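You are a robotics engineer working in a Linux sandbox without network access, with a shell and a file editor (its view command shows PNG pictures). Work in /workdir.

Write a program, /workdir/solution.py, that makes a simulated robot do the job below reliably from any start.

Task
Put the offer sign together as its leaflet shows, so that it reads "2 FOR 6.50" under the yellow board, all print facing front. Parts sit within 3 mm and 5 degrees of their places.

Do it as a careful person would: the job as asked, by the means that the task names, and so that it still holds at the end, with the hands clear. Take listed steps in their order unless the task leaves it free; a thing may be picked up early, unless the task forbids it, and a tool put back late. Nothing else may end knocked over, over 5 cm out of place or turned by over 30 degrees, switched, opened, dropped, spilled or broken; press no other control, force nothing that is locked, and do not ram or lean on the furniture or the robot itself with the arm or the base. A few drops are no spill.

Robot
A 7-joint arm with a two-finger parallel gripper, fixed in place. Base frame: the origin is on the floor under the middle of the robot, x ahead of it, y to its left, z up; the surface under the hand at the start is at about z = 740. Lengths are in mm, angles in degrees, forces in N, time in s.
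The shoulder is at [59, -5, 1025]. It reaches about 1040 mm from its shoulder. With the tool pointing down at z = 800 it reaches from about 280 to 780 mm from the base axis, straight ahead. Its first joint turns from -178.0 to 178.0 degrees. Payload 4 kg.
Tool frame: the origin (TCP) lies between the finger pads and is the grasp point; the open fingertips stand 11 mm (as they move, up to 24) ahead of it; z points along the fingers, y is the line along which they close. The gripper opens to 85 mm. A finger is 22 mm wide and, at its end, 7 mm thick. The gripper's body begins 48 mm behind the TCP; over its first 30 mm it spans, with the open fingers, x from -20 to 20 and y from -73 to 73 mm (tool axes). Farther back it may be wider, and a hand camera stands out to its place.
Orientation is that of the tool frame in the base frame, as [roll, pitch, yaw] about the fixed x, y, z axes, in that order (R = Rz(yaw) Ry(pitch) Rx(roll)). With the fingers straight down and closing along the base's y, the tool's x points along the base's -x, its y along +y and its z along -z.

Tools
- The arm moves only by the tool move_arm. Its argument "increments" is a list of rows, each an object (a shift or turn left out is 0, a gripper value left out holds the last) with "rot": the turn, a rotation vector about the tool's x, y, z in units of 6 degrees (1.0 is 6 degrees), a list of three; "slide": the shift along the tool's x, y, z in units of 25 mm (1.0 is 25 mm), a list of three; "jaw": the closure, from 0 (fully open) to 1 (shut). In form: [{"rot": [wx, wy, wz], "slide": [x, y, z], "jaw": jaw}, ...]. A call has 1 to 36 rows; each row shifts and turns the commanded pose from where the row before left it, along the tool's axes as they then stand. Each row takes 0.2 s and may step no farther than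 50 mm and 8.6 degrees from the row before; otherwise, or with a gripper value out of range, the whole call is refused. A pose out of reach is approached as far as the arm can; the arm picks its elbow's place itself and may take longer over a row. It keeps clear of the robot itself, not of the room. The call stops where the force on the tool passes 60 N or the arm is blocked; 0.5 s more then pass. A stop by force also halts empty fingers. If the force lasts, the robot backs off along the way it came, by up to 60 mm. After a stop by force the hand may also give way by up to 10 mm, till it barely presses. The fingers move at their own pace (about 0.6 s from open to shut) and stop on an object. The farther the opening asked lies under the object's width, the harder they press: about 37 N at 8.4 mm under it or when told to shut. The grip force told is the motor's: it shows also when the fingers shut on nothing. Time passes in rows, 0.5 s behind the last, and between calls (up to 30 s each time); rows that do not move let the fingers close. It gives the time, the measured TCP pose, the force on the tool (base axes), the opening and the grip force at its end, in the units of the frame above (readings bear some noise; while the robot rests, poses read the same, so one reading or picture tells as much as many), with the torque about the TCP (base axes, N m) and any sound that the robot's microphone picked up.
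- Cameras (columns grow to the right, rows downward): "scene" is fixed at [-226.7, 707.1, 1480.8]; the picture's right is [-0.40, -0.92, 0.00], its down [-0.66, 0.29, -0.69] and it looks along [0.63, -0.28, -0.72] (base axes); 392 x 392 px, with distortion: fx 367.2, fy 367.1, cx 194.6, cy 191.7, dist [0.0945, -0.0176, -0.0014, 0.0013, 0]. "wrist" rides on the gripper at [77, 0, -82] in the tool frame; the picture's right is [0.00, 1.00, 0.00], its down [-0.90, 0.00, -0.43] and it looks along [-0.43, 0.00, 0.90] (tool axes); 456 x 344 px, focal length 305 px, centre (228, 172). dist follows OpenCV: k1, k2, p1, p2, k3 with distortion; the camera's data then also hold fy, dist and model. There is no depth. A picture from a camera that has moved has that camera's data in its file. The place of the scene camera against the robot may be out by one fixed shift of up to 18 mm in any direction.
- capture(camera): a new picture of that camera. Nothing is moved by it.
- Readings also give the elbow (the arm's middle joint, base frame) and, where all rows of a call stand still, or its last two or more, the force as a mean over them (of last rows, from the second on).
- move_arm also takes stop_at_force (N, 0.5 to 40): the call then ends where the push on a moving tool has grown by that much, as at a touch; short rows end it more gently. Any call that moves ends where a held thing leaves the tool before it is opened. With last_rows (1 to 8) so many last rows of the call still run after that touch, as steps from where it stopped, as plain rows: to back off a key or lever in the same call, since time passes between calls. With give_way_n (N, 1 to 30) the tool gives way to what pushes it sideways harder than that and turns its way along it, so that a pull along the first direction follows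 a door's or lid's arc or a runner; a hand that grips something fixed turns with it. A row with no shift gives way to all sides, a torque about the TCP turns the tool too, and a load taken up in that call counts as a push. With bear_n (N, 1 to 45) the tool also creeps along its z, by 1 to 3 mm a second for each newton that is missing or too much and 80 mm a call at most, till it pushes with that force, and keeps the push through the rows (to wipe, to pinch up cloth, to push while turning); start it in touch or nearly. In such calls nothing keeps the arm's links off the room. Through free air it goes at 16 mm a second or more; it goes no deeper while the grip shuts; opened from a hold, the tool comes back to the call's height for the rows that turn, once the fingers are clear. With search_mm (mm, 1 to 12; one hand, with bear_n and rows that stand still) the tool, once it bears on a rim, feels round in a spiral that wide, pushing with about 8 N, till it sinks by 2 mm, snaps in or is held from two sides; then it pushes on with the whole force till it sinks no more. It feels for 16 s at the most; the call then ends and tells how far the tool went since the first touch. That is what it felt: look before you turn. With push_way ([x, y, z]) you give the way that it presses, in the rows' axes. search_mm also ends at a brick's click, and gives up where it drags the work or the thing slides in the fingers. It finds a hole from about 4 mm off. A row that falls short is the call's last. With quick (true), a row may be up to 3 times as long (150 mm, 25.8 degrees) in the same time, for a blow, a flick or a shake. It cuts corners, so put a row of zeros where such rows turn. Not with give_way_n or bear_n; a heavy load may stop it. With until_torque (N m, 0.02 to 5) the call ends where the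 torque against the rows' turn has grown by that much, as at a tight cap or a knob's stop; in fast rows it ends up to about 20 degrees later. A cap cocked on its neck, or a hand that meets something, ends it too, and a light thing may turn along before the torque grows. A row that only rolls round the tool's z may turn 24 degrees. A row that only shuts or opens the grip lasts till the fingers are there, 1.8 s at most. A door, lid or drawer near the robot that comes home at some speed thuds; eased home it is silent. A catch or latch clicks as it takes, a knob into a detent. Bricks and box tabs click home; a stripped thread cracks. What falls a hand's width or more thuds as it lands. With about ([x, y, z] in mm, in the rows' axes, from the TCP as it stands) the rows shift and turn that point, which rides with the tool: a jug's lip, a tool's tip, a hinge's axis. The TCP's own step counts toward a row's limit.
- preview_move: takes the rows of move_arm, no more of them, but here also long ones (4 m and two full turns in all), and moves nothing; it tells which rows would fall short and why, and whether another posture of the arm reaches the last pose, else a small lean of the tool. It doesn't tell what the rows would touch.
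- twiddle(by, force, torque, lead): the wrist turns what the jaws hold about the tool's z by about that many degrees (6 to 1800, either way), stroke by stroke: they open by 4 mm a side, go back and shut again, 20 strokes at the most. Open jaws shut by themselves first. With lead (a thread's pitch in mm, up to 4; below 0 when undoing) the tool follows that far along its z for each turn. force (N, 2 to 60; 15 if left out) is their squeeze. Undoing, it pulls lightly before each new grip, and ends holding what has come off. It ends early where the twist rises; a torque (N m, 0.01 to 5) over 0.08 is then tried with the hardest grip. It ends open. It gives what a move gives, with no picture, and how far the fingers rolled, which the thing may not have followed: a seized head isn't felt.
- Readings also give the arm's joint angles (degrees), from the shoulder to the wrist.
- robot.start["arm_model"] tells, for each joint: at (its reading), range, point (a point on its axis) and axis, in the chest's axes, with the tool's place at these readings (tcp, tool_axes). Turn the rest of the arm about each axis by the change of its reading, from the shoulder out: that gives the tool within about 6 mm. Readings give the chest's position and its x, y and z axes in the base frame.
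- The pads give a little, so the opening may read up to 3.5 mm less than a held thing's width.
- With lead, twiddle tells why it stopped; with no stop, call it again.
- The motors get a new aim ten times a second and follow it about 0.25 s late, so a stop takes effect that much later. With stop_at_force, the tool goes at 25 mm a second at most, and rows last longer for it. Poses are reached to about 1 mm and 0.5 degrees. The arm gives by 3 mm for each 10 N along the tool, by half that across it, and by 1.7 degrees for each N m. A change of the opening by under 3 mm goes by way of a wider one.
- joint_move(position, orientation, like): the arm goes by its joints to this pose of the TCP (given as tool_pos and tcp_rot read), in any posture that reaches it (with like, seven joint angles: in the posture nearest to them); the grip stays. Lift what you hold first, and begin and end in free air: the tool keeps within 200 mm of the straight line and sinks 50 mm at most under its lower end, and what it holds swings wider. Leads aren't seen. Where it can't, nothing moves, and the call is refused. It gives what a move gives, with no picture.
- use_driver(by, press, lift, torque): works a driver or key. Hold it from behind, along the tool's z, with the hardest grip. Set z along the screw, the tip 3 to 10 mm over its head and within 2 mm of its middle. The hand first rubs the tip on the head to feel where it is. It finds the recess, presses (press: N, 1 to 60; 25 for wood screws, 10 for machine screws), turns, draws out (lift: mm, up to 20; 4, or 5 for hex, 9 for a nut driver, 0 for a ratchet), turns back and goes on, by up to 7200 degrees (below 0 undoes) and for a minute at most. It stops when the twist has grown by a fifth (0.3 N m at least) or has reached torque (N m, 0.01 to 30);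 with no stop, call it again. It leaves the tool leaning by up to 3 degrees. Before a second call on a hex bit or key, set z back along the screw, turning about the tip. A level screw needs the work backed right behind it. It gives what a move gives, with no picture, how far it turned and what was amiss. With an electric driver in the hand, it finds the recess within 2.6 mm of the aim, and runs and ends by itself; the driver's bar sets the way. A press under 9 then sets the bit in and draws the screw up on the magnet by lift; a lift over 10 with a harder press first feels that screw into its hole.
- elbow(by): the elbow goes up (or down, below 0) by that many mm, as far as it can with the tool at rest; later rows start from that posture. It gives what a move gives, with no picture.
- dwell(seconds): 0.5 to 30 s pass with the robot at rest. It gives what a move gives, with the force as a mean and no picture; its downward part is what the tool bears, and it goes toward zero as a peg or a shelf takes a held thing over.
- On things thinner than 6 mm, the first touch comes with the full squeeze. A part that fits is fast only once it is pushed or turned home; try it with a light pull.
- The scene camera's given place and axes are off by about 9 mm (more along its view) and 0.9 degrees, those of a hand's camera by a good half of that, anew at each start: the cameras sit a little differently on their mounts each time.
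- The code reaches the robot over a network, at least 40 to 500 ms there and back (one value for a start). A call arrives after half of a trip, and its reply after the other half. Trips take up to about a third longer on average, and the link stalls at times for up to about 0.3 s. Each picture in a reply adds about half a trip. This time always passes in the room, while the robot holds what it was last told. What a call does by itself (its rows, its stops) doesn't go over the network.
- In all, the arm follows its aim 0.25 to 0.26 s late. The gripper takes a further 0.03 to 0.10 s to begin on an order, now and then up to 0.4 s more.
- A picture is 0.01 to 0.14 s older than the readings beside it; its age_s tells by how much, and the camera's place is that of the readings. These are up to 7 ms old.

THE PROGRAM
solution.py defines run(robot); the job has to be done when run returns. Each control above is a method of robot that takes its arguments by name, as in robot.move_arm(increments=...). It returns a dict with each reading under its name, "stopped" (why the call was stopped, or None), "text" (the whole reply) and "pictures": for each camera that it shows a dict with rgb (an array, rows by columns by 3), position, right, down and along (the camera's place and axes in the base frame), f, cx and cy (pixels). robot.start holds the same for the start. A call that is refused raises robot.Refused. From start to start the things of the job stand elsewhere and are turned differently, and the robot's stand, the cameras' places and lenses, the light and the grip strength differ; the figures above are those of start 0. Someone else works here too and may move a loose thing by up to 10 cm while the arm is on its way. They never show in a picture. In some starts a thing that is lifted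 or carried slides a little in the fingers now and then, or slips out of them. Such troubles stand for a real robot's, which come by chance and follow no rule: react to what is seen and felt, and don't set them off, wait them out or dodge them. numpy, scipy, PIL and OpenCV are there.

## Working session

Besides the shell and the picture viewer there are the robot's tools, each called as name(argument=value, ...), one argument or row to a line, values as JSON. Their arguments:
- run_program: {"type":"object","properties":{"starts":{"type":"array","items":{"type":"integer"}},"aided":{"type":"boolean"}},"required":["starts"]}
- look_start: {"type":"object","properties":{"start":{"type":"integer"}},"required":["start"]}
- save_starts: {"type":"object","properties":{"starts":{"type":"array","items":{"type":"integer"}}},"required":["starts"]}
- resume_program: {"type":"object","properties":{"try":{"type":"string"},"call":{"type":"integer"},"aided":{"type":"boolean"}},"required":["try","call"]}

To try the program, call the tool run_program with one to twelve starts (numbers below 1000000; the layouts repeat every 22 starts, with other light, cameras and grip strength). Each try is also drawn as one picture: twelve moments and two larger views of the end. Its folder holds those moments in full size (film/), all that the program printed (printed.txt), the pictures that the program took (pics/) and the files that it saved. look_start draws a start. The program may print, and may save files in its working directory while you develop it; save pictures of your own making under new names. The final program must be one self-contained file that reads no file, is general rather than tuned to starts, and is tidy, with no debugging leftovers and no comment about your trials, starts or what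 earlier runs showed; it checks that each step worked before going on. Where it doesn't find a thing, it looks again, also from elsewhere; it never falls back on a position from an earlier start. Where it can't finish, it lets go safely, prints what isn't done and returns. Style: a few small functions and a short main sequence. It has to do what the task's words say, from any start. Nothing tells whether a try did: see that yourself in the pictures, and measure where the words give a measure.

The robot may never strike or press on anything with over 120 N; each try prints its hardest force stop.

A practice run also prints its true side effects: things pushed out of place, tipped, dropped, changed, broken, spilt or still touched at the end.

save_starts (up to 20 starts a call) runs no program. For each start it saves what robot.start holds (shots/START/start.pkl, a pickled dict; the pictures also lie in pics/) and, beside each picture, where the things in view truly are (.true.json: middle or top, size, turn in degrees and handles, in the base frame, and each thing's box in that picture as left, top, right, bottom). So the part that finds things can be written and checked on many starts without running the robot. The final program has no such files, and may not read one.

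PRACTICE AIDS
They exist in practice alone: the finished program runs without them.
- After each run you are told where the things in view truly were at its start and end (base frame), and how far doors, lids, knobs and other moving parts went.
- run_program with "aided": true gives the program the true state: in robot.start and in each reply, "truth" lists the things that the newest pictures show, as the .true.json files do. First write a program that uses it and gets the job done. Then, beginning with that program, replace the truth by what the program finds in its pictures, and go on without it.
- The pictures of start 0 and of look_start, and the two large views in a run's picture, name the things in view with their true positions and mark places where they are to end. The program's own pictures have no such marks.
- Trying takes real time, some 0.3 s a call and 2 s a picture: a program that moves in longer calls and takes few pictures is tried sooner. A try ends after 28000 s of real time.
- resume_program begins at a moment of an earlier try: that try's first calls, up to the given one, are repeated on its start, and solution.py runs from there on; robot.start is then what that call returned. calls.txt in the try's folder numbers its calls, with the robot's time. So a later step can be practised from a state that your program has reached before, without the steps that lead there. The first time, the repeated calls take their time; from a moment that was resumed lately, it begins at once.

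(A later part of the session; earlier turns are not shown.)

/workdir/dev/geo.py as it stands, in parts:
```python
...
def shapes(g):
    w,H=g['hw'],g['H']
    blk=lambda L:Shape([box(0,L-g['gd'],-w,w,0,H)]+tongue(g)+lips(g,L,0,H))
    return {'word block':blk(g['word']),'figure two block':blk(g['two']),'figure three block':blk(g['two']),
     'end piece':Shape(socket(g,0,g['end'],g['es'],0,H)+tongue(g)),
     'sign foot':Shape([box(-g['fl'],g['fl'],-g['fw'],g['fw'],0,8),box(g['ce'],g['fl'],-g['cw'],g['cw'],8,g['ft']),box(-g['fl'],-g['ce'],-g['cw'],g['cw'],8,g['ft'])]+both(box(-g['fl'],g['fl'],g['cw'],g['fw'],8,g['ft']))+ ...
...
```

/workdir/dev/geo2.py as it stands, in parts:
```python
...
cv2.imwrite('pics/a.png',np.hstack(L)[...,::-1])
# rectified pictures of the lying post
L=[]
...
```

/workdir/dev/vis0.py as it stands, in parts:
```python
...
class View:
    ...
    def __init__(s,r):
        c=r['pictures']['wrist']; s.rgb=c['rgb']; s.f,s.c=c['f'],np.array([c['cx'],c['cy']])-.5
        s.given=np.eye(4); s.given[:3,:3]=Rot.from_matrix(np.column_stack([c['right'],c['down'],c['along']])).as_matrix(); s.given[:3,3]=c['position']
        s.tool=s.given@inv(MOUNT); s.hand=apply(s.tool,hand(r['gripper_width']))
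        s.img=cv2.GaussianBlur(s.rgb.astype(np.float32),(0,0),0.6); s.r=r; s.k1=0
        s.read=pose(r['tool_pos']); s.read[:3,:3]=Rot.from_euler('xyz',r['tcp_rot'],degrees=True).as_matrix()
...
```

View /workdir/pics/a.png

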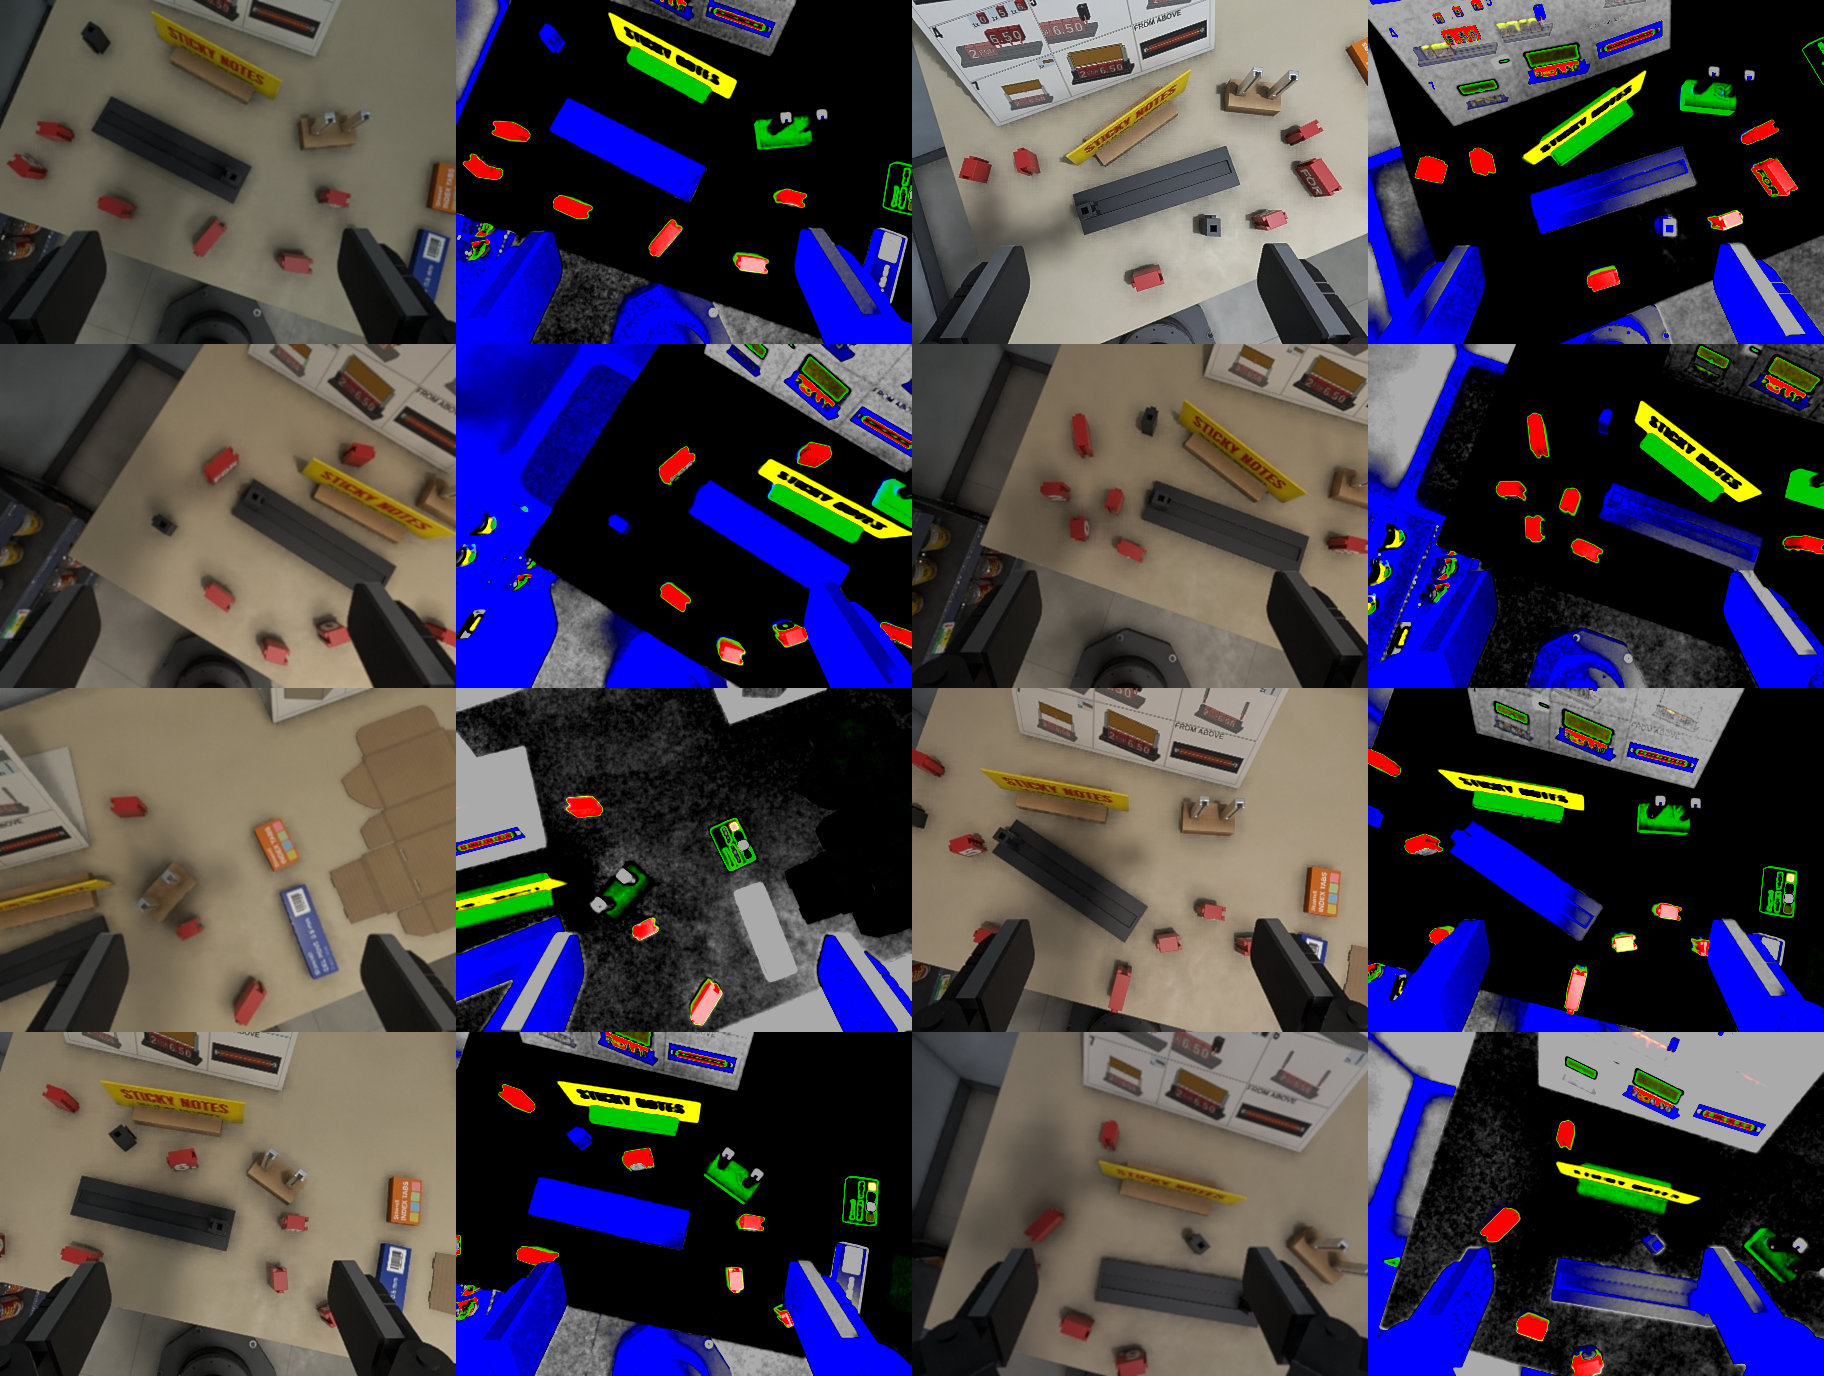

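```bash
cd /workdir; mkdir -p src; cat > src/1_geometry.py <<'EOF'
"""Put the offer sign together: "2 FOR 6.50", end piece, two posts, yellow board.

Things are found by fitting their known shapes to the hand camera's pictures. Each part is
measured again in the hand, lowered into its joint under a force stop, and checked in place.
Poses are 4 x 4 matrices in the base frame; lengths are in mm, angles in degrees.
"""
from collections import namedtuple
from dataclasses import dataclass, field, replace
from functools import cached_property, lru_cache
from itertools import combinations, product

import cv2
import numpy as np
from numpy.linalg import inv, norm
from scipy.ndimage import maximum_filter
from scipy.spatial.transform import Rotation

TABLE = 740.0
OPEN = 85.0


class Trouble(Exception):
    """A step went wrong: look at the table again and retry."""


# ---------------------------------------------------------------- geometry

def pose(shift=(0, 0, 0), turn=(0, 0, 0)):
    T = np.eye(4)
    T[:3, :3] = Rotation.from_rotvec(turn, degrees=True).as_matrix()
    T[:3, 3] = shift
    return T


def spin(yaw):
    return pose(turn=(0, 0, yaw))


def up(height):
    return pose((0, 0, height))


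def apply(T, points):
    return np.asarray(points, float) @ T[:3, :3].T + T[:3, 3]


def turn_of(T):
    return Rotation.from_matrix(T[:3, :3]).as_rotvec(degrees=True)


def bearing(v):
    return np.degrees(np.arctan2(v[1], v[0]))


def wrap(angle):
    return (angle + 180) % 360 - 180


def unit(v):
    return v / norm(v)


def ramp(x, zero, one):
    return np.clip((x - zero) / (one - zero), 0, 1)


def nudges(frame, span, count):
    """A grid of motions: shifts along and turns about the frame's axes, up to span each way."""
    grid = np.array(list(product(*[np.linspace(-s, s, count) if s else [0] for s in span])))
    moves = np.tile(np.eye(4), (len(grid), 1, 1))
    moves[:, :3, :3] = Rotation.from_rotvec(grid[:, 3:], degrees=True).as_matrix()
    moves[:, :3, 3] = grid[:, :3]
    return frame @ moves @ inv(frame)


# A solid is convex and has eight corners: four below, four above.
FACES = np.array([(0, 1, 2, 3), (4, 5, 6, 7), (0, 1, 5, 4), (1, 2, 6, 5), (2, 3, 7, 6), (3, 0, 4, 7)])


def rect(x0, x1, y0, y1):
    return [(x0, y0), (x1, y0), (x1, y1), (x0, y1)]


def prism(outline, z0, z1, top=None):
    return np.array([(x, y, z0) for x, y in outline] + [(x, y, z1) for x, y in top or outline], float)


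def box(x0, x1, y0, y1, z0, z1):
    return prism(rect(x0, x1, y0, y1), z0, z1)


def both(solid):
    return [solid, solid * (1, -1, 1)]


def planes(solids):
    corners = solids[:, FACES]
    middle = corners.mean(2)
    normal = np.cross(corners[:, :, 2] - corners[:, :, 0], corners[:, :, 3] - corners[:, :, 1])
    outward = np.sign(((middle - solids.mean(1)[:, None]) * normal).sum(-1))
    normal *= (outward / norm(normal, axis=-1))[..., None]
    return normal, (normal * middle).sum(-1)


def heights(points, solids):
    """How far each point lies outside each face of each solid: faces x solids x points."""
    normal, offset = planes(solids)
    return normal.transpose(1, 0, 2) @ points.T - offset.T[..., None]


def distance(points, solids):
    return heights(points, solids).max(0).min(0)


def hidden(points, eye, solids):
    """Whether a solid lies between the eye and each point."""
    h = heights(np.vstack([points, eye]), solids) + 0.05
    a, b = h[..., :-1], h[..., -1:]
    crossing = a / np.where(abs(a - b) < 1e-9, 1e-9, a - b)
    enter = np.where(a > 0, np.where(b > 0, 2, crossing), 0).max(0)
    leave = np.where((b > 0) & (a <= 0), crossing, 1).min(0)
    return (enter < leave).any(0)


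class Shape:
    """A union of solids, with points spaced along its outer edges."""

    def __init__(self, solids, step=2.5):
        self.solids, self.step = np.array(solids), step
        low, high = self.solids.min((0, 1)), self.solids.max((0, 1))
        self.centre, self.size = (low + high) / 2, high - low
        rows = []
        for corners, normal in zip(self.solids, planes(self.solids)[0]):
            for i, j in combinations(range(6), 2):
                shared = sorted(set(FACES[i]) & set(FACES[j]))
                if shared:
                    a, b = corners[shared]
                    count = max(1, round(norm(b - a) / step))
                    rows += [(a + (b - a) * (k + 0.5) / count, unit(b - a), normal[i], normal[j])
                             for k in range(count)]
        point, along, n1, n2 = np.array(rows).transpose(1, 0, 2)
        outer = np.minimum(distance(point + 0.1 * n1 - 0.05 * n2, self.solids),
                           distance(point + 0.1 * n2 - 0.05 * n1, self.solids)) > 0
        self.points, self.along = point[outer], along[outer]

    @cached_property
    def cloud(self):
        """Points scattered in and closely around the shape."""
        random = np.random.default_rng(0)
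        points = random.choice(self.points, 400)
        points[:100] = (points[:100] + points[100:200]) / 2
        return points + random.normal(0, 2 + self.size.max() / 30, points.shape)


# ---------------------------------------------------------------- the kit
# In a part's own axes x runs along the sign to the right, -y is its front and z is up.

def tongue(x):
    return [prism([(x - 5.2, -5.5), (x, -3.4), (x, 3.4), (x - 5.2, 5.5)], 2, 48)]


def lips(x, z0, z1):
    return both(prism([(x - 5.5, 6.5), (x, 3.9), (x, 11), (x - 5.5, 11)], z0, z1))


def socket(x0, x1, middle, z0, z1):
    return [box(x0, middle - 5.35, -11, 11, z0, z1), box(middle + 5.35, x1, -11, 11, z0, z1),
            *both(box(middle - 5.35, middle + 5.35, 5.35, 11, z0, z1))]


def block(length):
    half = length / 2
    return Shape([box(-half, half - 5.5, -11, 11, 0, 50), *tongue(-half), *lips(half, 0, 50)])


@lru_cache(None)
def hand_shape(opening):
    """Fingers, links, body and camera in the tool frame."""
    half = opening / 2
    tip = np.sqrt(57 ** 2 - (half - 6) ** 2) - 33
    return Shape([*both(box(-11.5, 11.5, half, half + 8, tip - 38, tip + 0.5)),
                  *both(prism(rect(-20, 20, half + 1, half + 33), tip - 50, tip - 16,
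                              rect(-14, 14, half + 4, half + 17))),
                  *both(prism(rect(-20, 20, 0, 60 + half * 0.3), -78, tip - 50,
                              rect(-20, 20, half * 0.7, half + 33))),
                  box(-45, 45, -45, 45, -220, -78), box(50, 112, -25, 25, -125, -68)], 7)


LENGTH = {"figure": 34, "figure with point": 44, "word": 58, "end piece": 28}
BLOCKS = ("figure", "figure with point", "word")
SHAPES = {
    **{kind: block(LENGTH[kind]) for kind in BLOCKS},
    "end piece": Shape(socket(-13.9, 13.8, 1.9, 0, 50) + tongue(-13.9)),
    "foot": Shape([box(-138.8, 138.8, -36, 36, 0, 12), *both(box(-138.8, 138.8, 12, 36, 12, 17)),
                   box(131, 138.8, -12, 12, 12, 17), box(-138.8, -131, -12, 12, 12, 17),
                   *socket(-130.9, -108.4, -118.9, 12, 62), *lips(-102.9, 12, 62)], 3),
    "post": Shape([prism(rect(-4, 4, -4, 4), 0, 3, rect(-4.9, 4.9, -4.9, 4.9)),
                   box(-4.9, 4.9, -4.9, 4.9, 3, 30), box(-7, 7, -7, 7, 30, 42),
                   box(-7, 0, -7, 7, 42, 105), *both(box(0, 7, 1.85, 7, 42, 100)),
                   *both(prism(rect(0, 7, 1.85, 7), 100, 105, rect(0, 7, 3.9, 7)))], 1.8),
    "board": Shape([box(-117.5, 117.5, -1.5, 1.5, 0, 78)], 3),
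    "rack": Shape([box(-45, 45, -25, 25, 0, 30)], 3),
    "board in stand": Shape([box(-80, 80, -30, 30, 0, 22), box(-117.5, 117.5, -1.5, 1.5, 6, 84)], 4),
    "leaflet": Shape([prism(rect(-210, 210, -96.5, -90), 0, 265, rect(-210, 210, 90, 96.5))], 7),
}
RESTS = [pose(), pose(turn=(90, 0, 0)), pose(turn=(0, 90, 0))]
HALF_TURNS = [pose(), spin(180), pose(turn=(180, 0, 0)), pose(turn=(0, 180, 0))]


@dataclass(eq=False)
class Thing:
    kind: str
    T: np.ndarray
    score: float = 0.0
    label: str = None
    likeness: dict = field(default_factory=dict)

    @property
    def shape(self):
        return SHAPES[self.kind]

    @property
    def solids(self):
        return apply(self.T, self.shape.solids)

    @property
    def centre(self):
        return apply(self.T, self.shape.centre)

    @property
    def upright(self):
        return self.T[2, 2] > 0.9

    def moved(self, motion):
        return replace(self, T=motion @ self.T)

    def turned(self, turn):
        """The thing turned about its own centre, in its own axes."""
        return replace(self, T=self.T @ pose(self.shape.centre) @ turn @ pose(-self.shape.centre))


def on_table(kind, spot, turn):
    thing = Thing(kind, turn)
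    return thing.moved(pose((*(spot[:2] - thing.centre[:2]), TABLE - thing.solids[..., 2].min())))


EOF
cat > src/2_vision.py <<'EOF'
# ---------------------------------------------------------------- seeing

CAMERA = pose((77, 0, -81.6), (0, -25.5, 0)) @ spin(90)
Edges = namedtuple("Edges", "points pixels normals lengths")


def blur(image, sigma):
    return cv2.GaussianBlur(np.float32(image), (0, 0), sigma)


def sample(image, pixels):
    pixels = np.float32(pixels)
    return cv2.remap(image, pixels[..., 0], pixels[..., 1], cv2.INTER_LINEAR, borderMode=cv2.BORDER_REPLICATE)


class View:
    """A picture of the hand camera. mount is the camera's error on its mount."""

    def __init__(self, picture, opening, mount):
        self.image, self.mount = blur(picture["rgb"], 0.6), mount
        self.focal, self.middle = picture["f"], np.array([picture["cx"], picture["cy"]]) - 0.5
        axes = np.column_stack([picture["right"], picture["down"], picture["along"]])
        self.given = pose(picture["position"], turn_of(axes))
        self.tool = self.given @ inv(CAMERA)
        self.fingers = apply(self.tool, hand_shape(round(opening)).solids[:6])

    @property
    def eye(self):
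        return (self.given @ self.mount)[:3, 3]

    def project(self, points):
        p = apply(inv(self.given @ self.mount), points)
        return self.focal * p[..., :2] / np.maximum(p[..., 2:], 1) + self.middle

    def project_moved(self, moves, points):
        return self.project(points @ moves[:, :3, :3].transpose(0, 2, 1) + moves[:, None, :3, 3])

    def point_at(self, pixel, z):
        ray = (self.given @ self.mount)[:3, :3] @ np.append((pixel - self.middle) / self.focal, 1)
        return self.eye + ray * (z - self.eye[2]) / min(ray[2], -0.01)

    def cover(self, solids):
        """Mask of the pixels that these solids cover, slightly widened."""
        mask = np.zeros(self.image.shape[:2], np.uint8)
        for corners in self.project(solids):
            cv2.fillConvexPoly(mask, cv2.convexHull(np.int32(np.round(corners))), 1)
        return np.float32(cv2.dilate(mask, np.ones((5, 5))))

    @cached_property
    def free(self):
        free = 1 - self.cover(self.fingers)
        free[[0, -1]] = free[:, [0, -1]] = 0
        return free

    @cached_property
    def masks(self):
        """How much each pixel looks like each material, judged against the table's own colour."""
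        r, g, b = np.log(self.image + 8).transpose(2, 0, 1)
        beige = (abs(r - g - 0.1) < 0.17) & (abs(b - g + 0.25) < 0.19) & (g > np.percentile(g, 35))
        red, blue, light = (c - np.median(c[beige] if beige.any() else c) for c in (r - g, b - g, g))
        masks = {
            "red": ramp(red, 0.15, 0.4) * ramp(blue, -0.25, 0),
            "black": ramp(3 * blue - light, 0.5, 0.9) * ramp(light, -0.05, -0.25) * ramp(abs(red), 0.35, 0.22),
            "wood": ramp(red - blue, 0.06, 0.2) * ramp(red, 0.45, 0.35) * ramp(blue, -0.6, -0.4),
            "yellow": ramp(blue, -0.3, -0.6),
            "white": ramp(blue - red, 0.07, 0.17) * ramp(light, -0.8, -0.5),
            "table": ramp(abs(red) + abs(blue), 0.17, 0.08) * ramp(light, -1.1, -0.7)}
        return {name: np.float32(mask) * self.free for name, mask in masks.items()}

    @cached_property
    def edge_field(self):
        """Edge strength, as a vector at twice the angle of the edge's normal."""
        image = np.log(blur(self.image, 0.8) + 25)
        gy, gx = np.gradient(image, axis=(0, 1))
        xx, yy, xy = (gx * gx).sum(2), (gy * gy).sum(2), (gx * gy).sum(2)
        return blur(np.dstack([xx - yy, 2 * xy]) / (xx + yy + 0.05 ** 2)[..., None], 0.7)

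    def edges(self, thing, others=()):
        """The thing's edge points that this picture should show."""
        shape = thing.shape
        points = apply(thing.T, shape.points)
        pixels = self.project(points)
        along = self.project(apply(thing.T, shape.points + shape.along)) - pixels
        scale = norm(along, axis=1)
        seen = ((pixels > 4) & (pixels < np.array(self.image.shape[1::-1]) - 5)).all(1)
        seen &= scale * norm(points - self.eye, axis=1) > 0.2 * self.focal
        solids = np.concatenate([thing.solids, self.fingers] + [other.solids for other in others])
        seen[seen] = ~hidden(points[seen], self.eye, solids)
        in_shadow = points[:, 2] < TABLE + 1
        lengths = scale * shape.step * np.where(in_shadow, 0.4, 1)
        return Edges(shape.points[seen], pixels[seen],
                     along[seen, ::-1] * (-1, 1) / scale[seen, None], lengths[seen])

    def nearest_steps(self, edges, reach):
        """For each edge point: how far along its normal the picture has a step, and how clear it is."""
        if not len(edges.points):
            return np.zeros(0), np.zeros(0)
        offsets = np.arange(-reach - 1.5, reach + 1.6, 0.5)
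        across = edges.pixels[:, None] + offsets[:, None] * edges.normals[:, None]
        along = edges.normals[:, None, ::-1] * (-1, 1)
        colour = sum(sample(self.image, across + k * along) for k in (-1.5, -0.5, 0.5, 1.5)) / 4
        slope = norm(colour[:, 4:] + colour[:, 3:-1] - colour[:, 1:-3] - colour[:, :-4], axis=2) / 3
        left, mid, right, offsets = slope[:, :-2], slope[:, 1:-1], slope[:, 2:], offsets[3:-3]
        merit = ((mid >= left) & (mid > right)) * mid / (mid + 15) * np.exp(-(offsets / reach) ** 2)
        best = np.arange(len(merit)), merit.argmax(1)
        left, mid, right, found = left[best], mid[best], right[best], merit[best] > 0
        fine = found * 0.25 * (right - left) / np.maximum(2 * mid - left - right, 1e-3)
        return offsets[best[1]] + fine, found * mid ** 2 / (mid ** 2 + 16)

    def support(self, thing, others=()):
        """The share of the thing's expected edges that the picture bears out."""
        edges = self.edges(thing, others)
        offset, clearness = self.nearest_steps(edges, 2)
        return edges.lengths @ (clearness * np.exp(-offset ** 2)) / (edges.lengths.sum() + 15)


def fit(thing, views, frame, sigma, others=(), reaches=(3, 2, 2), mount_sigma=(0,) * 6):
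    """Move the thing (and the camera's mount) till its edges lie on those in the pictures."""
    sigma = np.diag(np.r_[sigma, mount_sigma])
    sigma = sigma[sigma.any(1)]
    mount, x, eye = views[0].mount, np.zeros(len(sigma)), np.eye(len(sigma))

    def placed(x):
        change = x @ sigma
        for view in views:
            view.mount = mount @ pose(change[6:9], change[9:])
        return thing.moved(frame @ pose(change[:3], change[3:6]) @ inv(frame))

    def across(x):
        T = placed(x).T
        return np.concatenate([(view.project(apply(T, e.points)) * e.normals).sum(1)
                               for view, e in zip(views, edges)])

    for reach in reaches:
        edges = [view.edges(placed(x), others) for view in views]
        offset, weight = np.hstack([view.nearest_steps(e, reach) for view, e in zip(views, edges)])
        weight *= np.concatenate([e.lengths for e in edges]) / 3
        slopes = (np.array([across(x + 0.01 * d) for d in eye]) - across(x)) / 0.01
        step = np.zeros(len(x))
        for scale in reach * np.array([0.7, 0.4, 0.25, 0.25]):
            weighted = slopes * weight / (1 + ((step @ slopes - offset) / scale) ** 2)
            step = np.linalg.solve(weighted @ slopes.T + eye, weighted @ offset - x)
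        x = x + step
    result = placed(x)
    result.score = min(view.support(result, others) for view in views)
    return result


def track(view, thing, span, others=(), frame=None, sigma=None, count=11):
    """Find the thing by its edges, within span of where it is thought to be."""
    frame = pose(thing.centre) if frame is None else frame
    edges = view.edges(thing, others)
    if len(edges.points) < 10:
        return replace(thing, score=0.0)
    moves = nudges(frame, span, count)
    nx, ny = edges.normals.T
    strength = sample(view.edge_field, view.project_moved(moves, apply(thing.T, edges.points)))
    merit = (strength * np.c_[nx * nx - ny * ny, 2 * nx * ny]).sum(2) @ edges.lengths
    starts = [thing, thing.moved(moves[merit.argmax()])]
    return max((fit(start, [view], frame, sigma or span, others) for start in starts), key=lambda t: t.score)


def match_outline(view, mask, thing, span, count):
    """Move the thing to where its outline best holds the mask (+1 its colour, -1 not, 0 unseen)."""
    cloud = apply(thing.T, thing.shape.cloud)
    inside = hidden(2 * cloud - view.eye, view.eye, thing.solids)
    moves = nudges(pose(thing.centre), span, count)
    weights = np.where(inside, 0.5 / max(inside.sum(), 1), -0.5 / max((~inside).sum(), 1))
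    merit = sample(mask, view.project_moved(moves, cloud)) @ weights
    return replace(thing.moved(moves[merit.argmax()]), score=merit.max())


def colour_mask(view, kind):
    colours = {"foot": ("black", "red"), "end piece": ("black",), "rack": ("wood",), "post": ("white",),
               "leaflet": ("white",), "board in stand": ("yellow", "wood"), "board": ("yellow",)}
    mask = np.minimum(sum(view.masks[colour] for colour in colours.get(kind, ("red",))), 1)
    if kind in BLOCKS:
        outlines, _ = cv2.findContours(np.uint8(mask > 0.5), cv2.RETR_EXTERNAL, cv2.CHAIN_APPROX_NONE)
        filled = cv2.drawContours(np.zeros_like(mask), outlines, -1, 1, cv2.FILLED)
        mask = np.maximum(mask, cv2.erode(filled, np.ones((3, 3))))
    return mask


def explain(view, kinds, pixel, others=(), fallen=False):
    """The kind and pose of a thing on the table that best explain the picture around this pixel."""
    seen = view.free * np.prod([1 - view.cover(other.solids) for other in others], axis=0)
    mask = np.float32((2 * colour_mask(view, kinds[0]) - 1) * seen)
    guesses = []
    for kind, rest in product(kinds, RESTS if fallen else RESTS[:1]):
        spot = view.point_at(pixel, on_table(kind, np.zeros(2), rest).centre[2])
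        reach = SHAPES[kind].size.max() * 0.45 - 10
        yaws = range(0, 360 if kind == "leaflet" else 180, 15)
        guess = max((match_outline(view, mask, on_table(kind, spot, spin(yaw) @ rest),
                                   (reach, reach, 0, 0, 0, 0), 7 if reach < 30 else 15) for yaw in yaws),
                    key=lambda t: t.score)
        for share in (1, 0.35):
            guess = match_outline(view, mask, guess, np.array([reach / 4, reach / 4, 0, 0, 0, 10]) * share, 5)
        guesses.append(guess)
    guesses.sort(key=lambda t: -t.score)
    results = []
    for guess, turn in product(guesses[:3 if fallen else 2], HALF_TURNS if fallen else HALF_TURNS[:2]):
        size = guess.shape.size.max()
        thing = track(view, guess.turned(turn), (3 + size / 60, 3 + size / 60, 0, 0, 0, 500 / size), count=7)
        thing.score = (thing.score + match_outline(view, mask, thing, (0,) * 6, 1).score) / 2
        results.append(thing)
    return max(results, key=lambda t: t.score)


def detect(view, kinds, others=(), fallen=False):
    """Everything in the picture that might be one of these kinds, apart from the other things."""
    mask = colour_mask(view, kinds[0]) * np.prod([1 - view.cover(other.solids) for other in others], axis=0)
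    size = np.sqrt(np.prod(np.sort(SHAPES[kinds[0]].size)[1:]))
    sigma = min(size, 150) / 3.5 * view.focal / (view.eye[2] - TABLE)
    blobs = blur(mask, sigma) - 0.8 * blur(mask, 2 * sigma)
    peaks = (blobs == maximum_filter(blobs, int(2 * sigma) + 1)) & (blobs > 0.08)
    peaks &= blur(view.masks["table"], 2.5 * sigma) > (0.05 if "leaflet" in kinds else 0.25)
    pixels = sorted(np.argwhere(peaks), key=lambda p: -blobs[tuple(p)])[:10 if size < 60 else 4]
    return [explain(view, kinds, pixel[::-1], others, fallen) for pixel in pixels]


EOF
cat > dev/lib.py <<'EOF'
import glob,pickle,json,time,sys,os
os.environ['OPENBLAS_NUM_THREADS']='1'
for f in sorted(glob.glob('/workdir/src/[0-9]_*.py')): exec(compile(open(f).read(),f,'exec'))
np.set_printoptions(precision=2,suppress=True,linewidth=200)
def load(f,mount=None):
    r=pickle.load(open(f,'rb')); v=View(r['pictures']['wrist'],r['gripper_width'],r.get('mount',np.eye(4)) if mount is None else mount); v.r=r; return v
def draw(v,things,sc=2,text=True,fingers=False):
    im=cv2.resize((255*(v.r['pictures']['wrist']['rgb']/255.)**.75).astype('uint8'),None,fx=sc,fy=sc,interpolation=cv2.INTER_CUBIC)
    for t in things:
        e=v.edges(t); d,w=v.nearest_steps(e,2)
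        for p,ww,dd in zip(e.pixels,w,d):
            cv2.circle(im,tuple(np.round(((p+.5)*sc-.5)*16).astype(int).tolist()),8 if sc<3 else 14,(0,255,0) if ww>.4 and abs(dd)<.7 else (0,0,255),-1,cv2.LINE_AA,4)
        if text: cv2.putText(im,'%s %.2f'%(t.kind[-5:],t.score),tuple((np.clip(v.project(t.centre),8,[420,340])*sc+[8,0]).astype(int).tolist()),0,.42,(255,255,255))
    if fingers:
        cs,_=cv2.findContours(cv2.resize(np.uint8(v.cover(v.fingers)),None,fx=sc,fy=sc),cv2.RETR_LIST,cv2.CHAIN_APPROX_NONE); cv2.drawContours(im,cs,-1,(255,0,255))
    return im
def sheet(L,cols,name='/workdir/pics/a.png'):
    L=list(L)
    while len(L)%cols: L.append(L[0]*0)
    cv2.imwrite(name,np.vstack([np.hstack(L[i:i+cols]) for i in range(0,len(L),cols)])[...,::-1])
EOF
cat > dev/t1.py <<'EOF'
exec(open('/workdir/dev/lib.py').read())
L=[]
for R,k in zip(sorted(glob.glob('runs/010_*')),[1,1,3,1,2,1,1,1]):
    if R.endswith('59') or R.endswith('57'): continue
    v=load(R+'/v%02d.pkl'%k); T=[]; tt=[]
    for kinds in (('leaflet',),('foot',),('board in stand',),('rack',),('end piece',),BLOCKS):
        t0=time.time(); D=detect(v,kinds,[t for t in T if t.score>.5]); tt.append(time.time()-t0)
        T+=[max(D,key=lambda t:t.score)] if D and kinds[0] in('leaflet','foot','board in stand') else D
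    print(R,np.array(tt),[(t.centre,bearing(t.T[:,0]).round()) for t in T if t.kind=='leaflet'])
    L.append(draw(v,T,1.4,fingers=True))
sheet(L,3)
EOF
python3 dev/t1.py
```

```text
runs/010_start14 [0.43 0.36 0.21 0.22 0.31 0.67] [(array([483.46, 853.51, 872.5 ]), np.float64(-47.0))]
runs/010_start16 [0.46 0.34 0.28 0.23 0.32 0.73] [(array([ 488.28, -704.52,  872.5 ]), np.float64(-135.0))]
runs/010_start22 [0.41 0.39 0.23 0.23 0.33 0.48] [(array([485.28, 809.7 , 872.5 ]), np.float64(-48.0))]
runs/010_start25 [0.42 0.4  0.28 0.18 0.33 0.56] [(array([169.75, 325.44, 872.5 ]), np.float64(135.0))]
runs/010_start42 [0.42 0.37 0.29 0.24 0.31 0.48] [(array([ 500.16, -103.06,  872.5 ]), np.float64(91.0))]
runs/010_start8 [0.44 0.42 0.24 0.25 0.33 0.33] [(array([585.18, 643.6 , 872.5 ]), np.float64(-49.0))]
```

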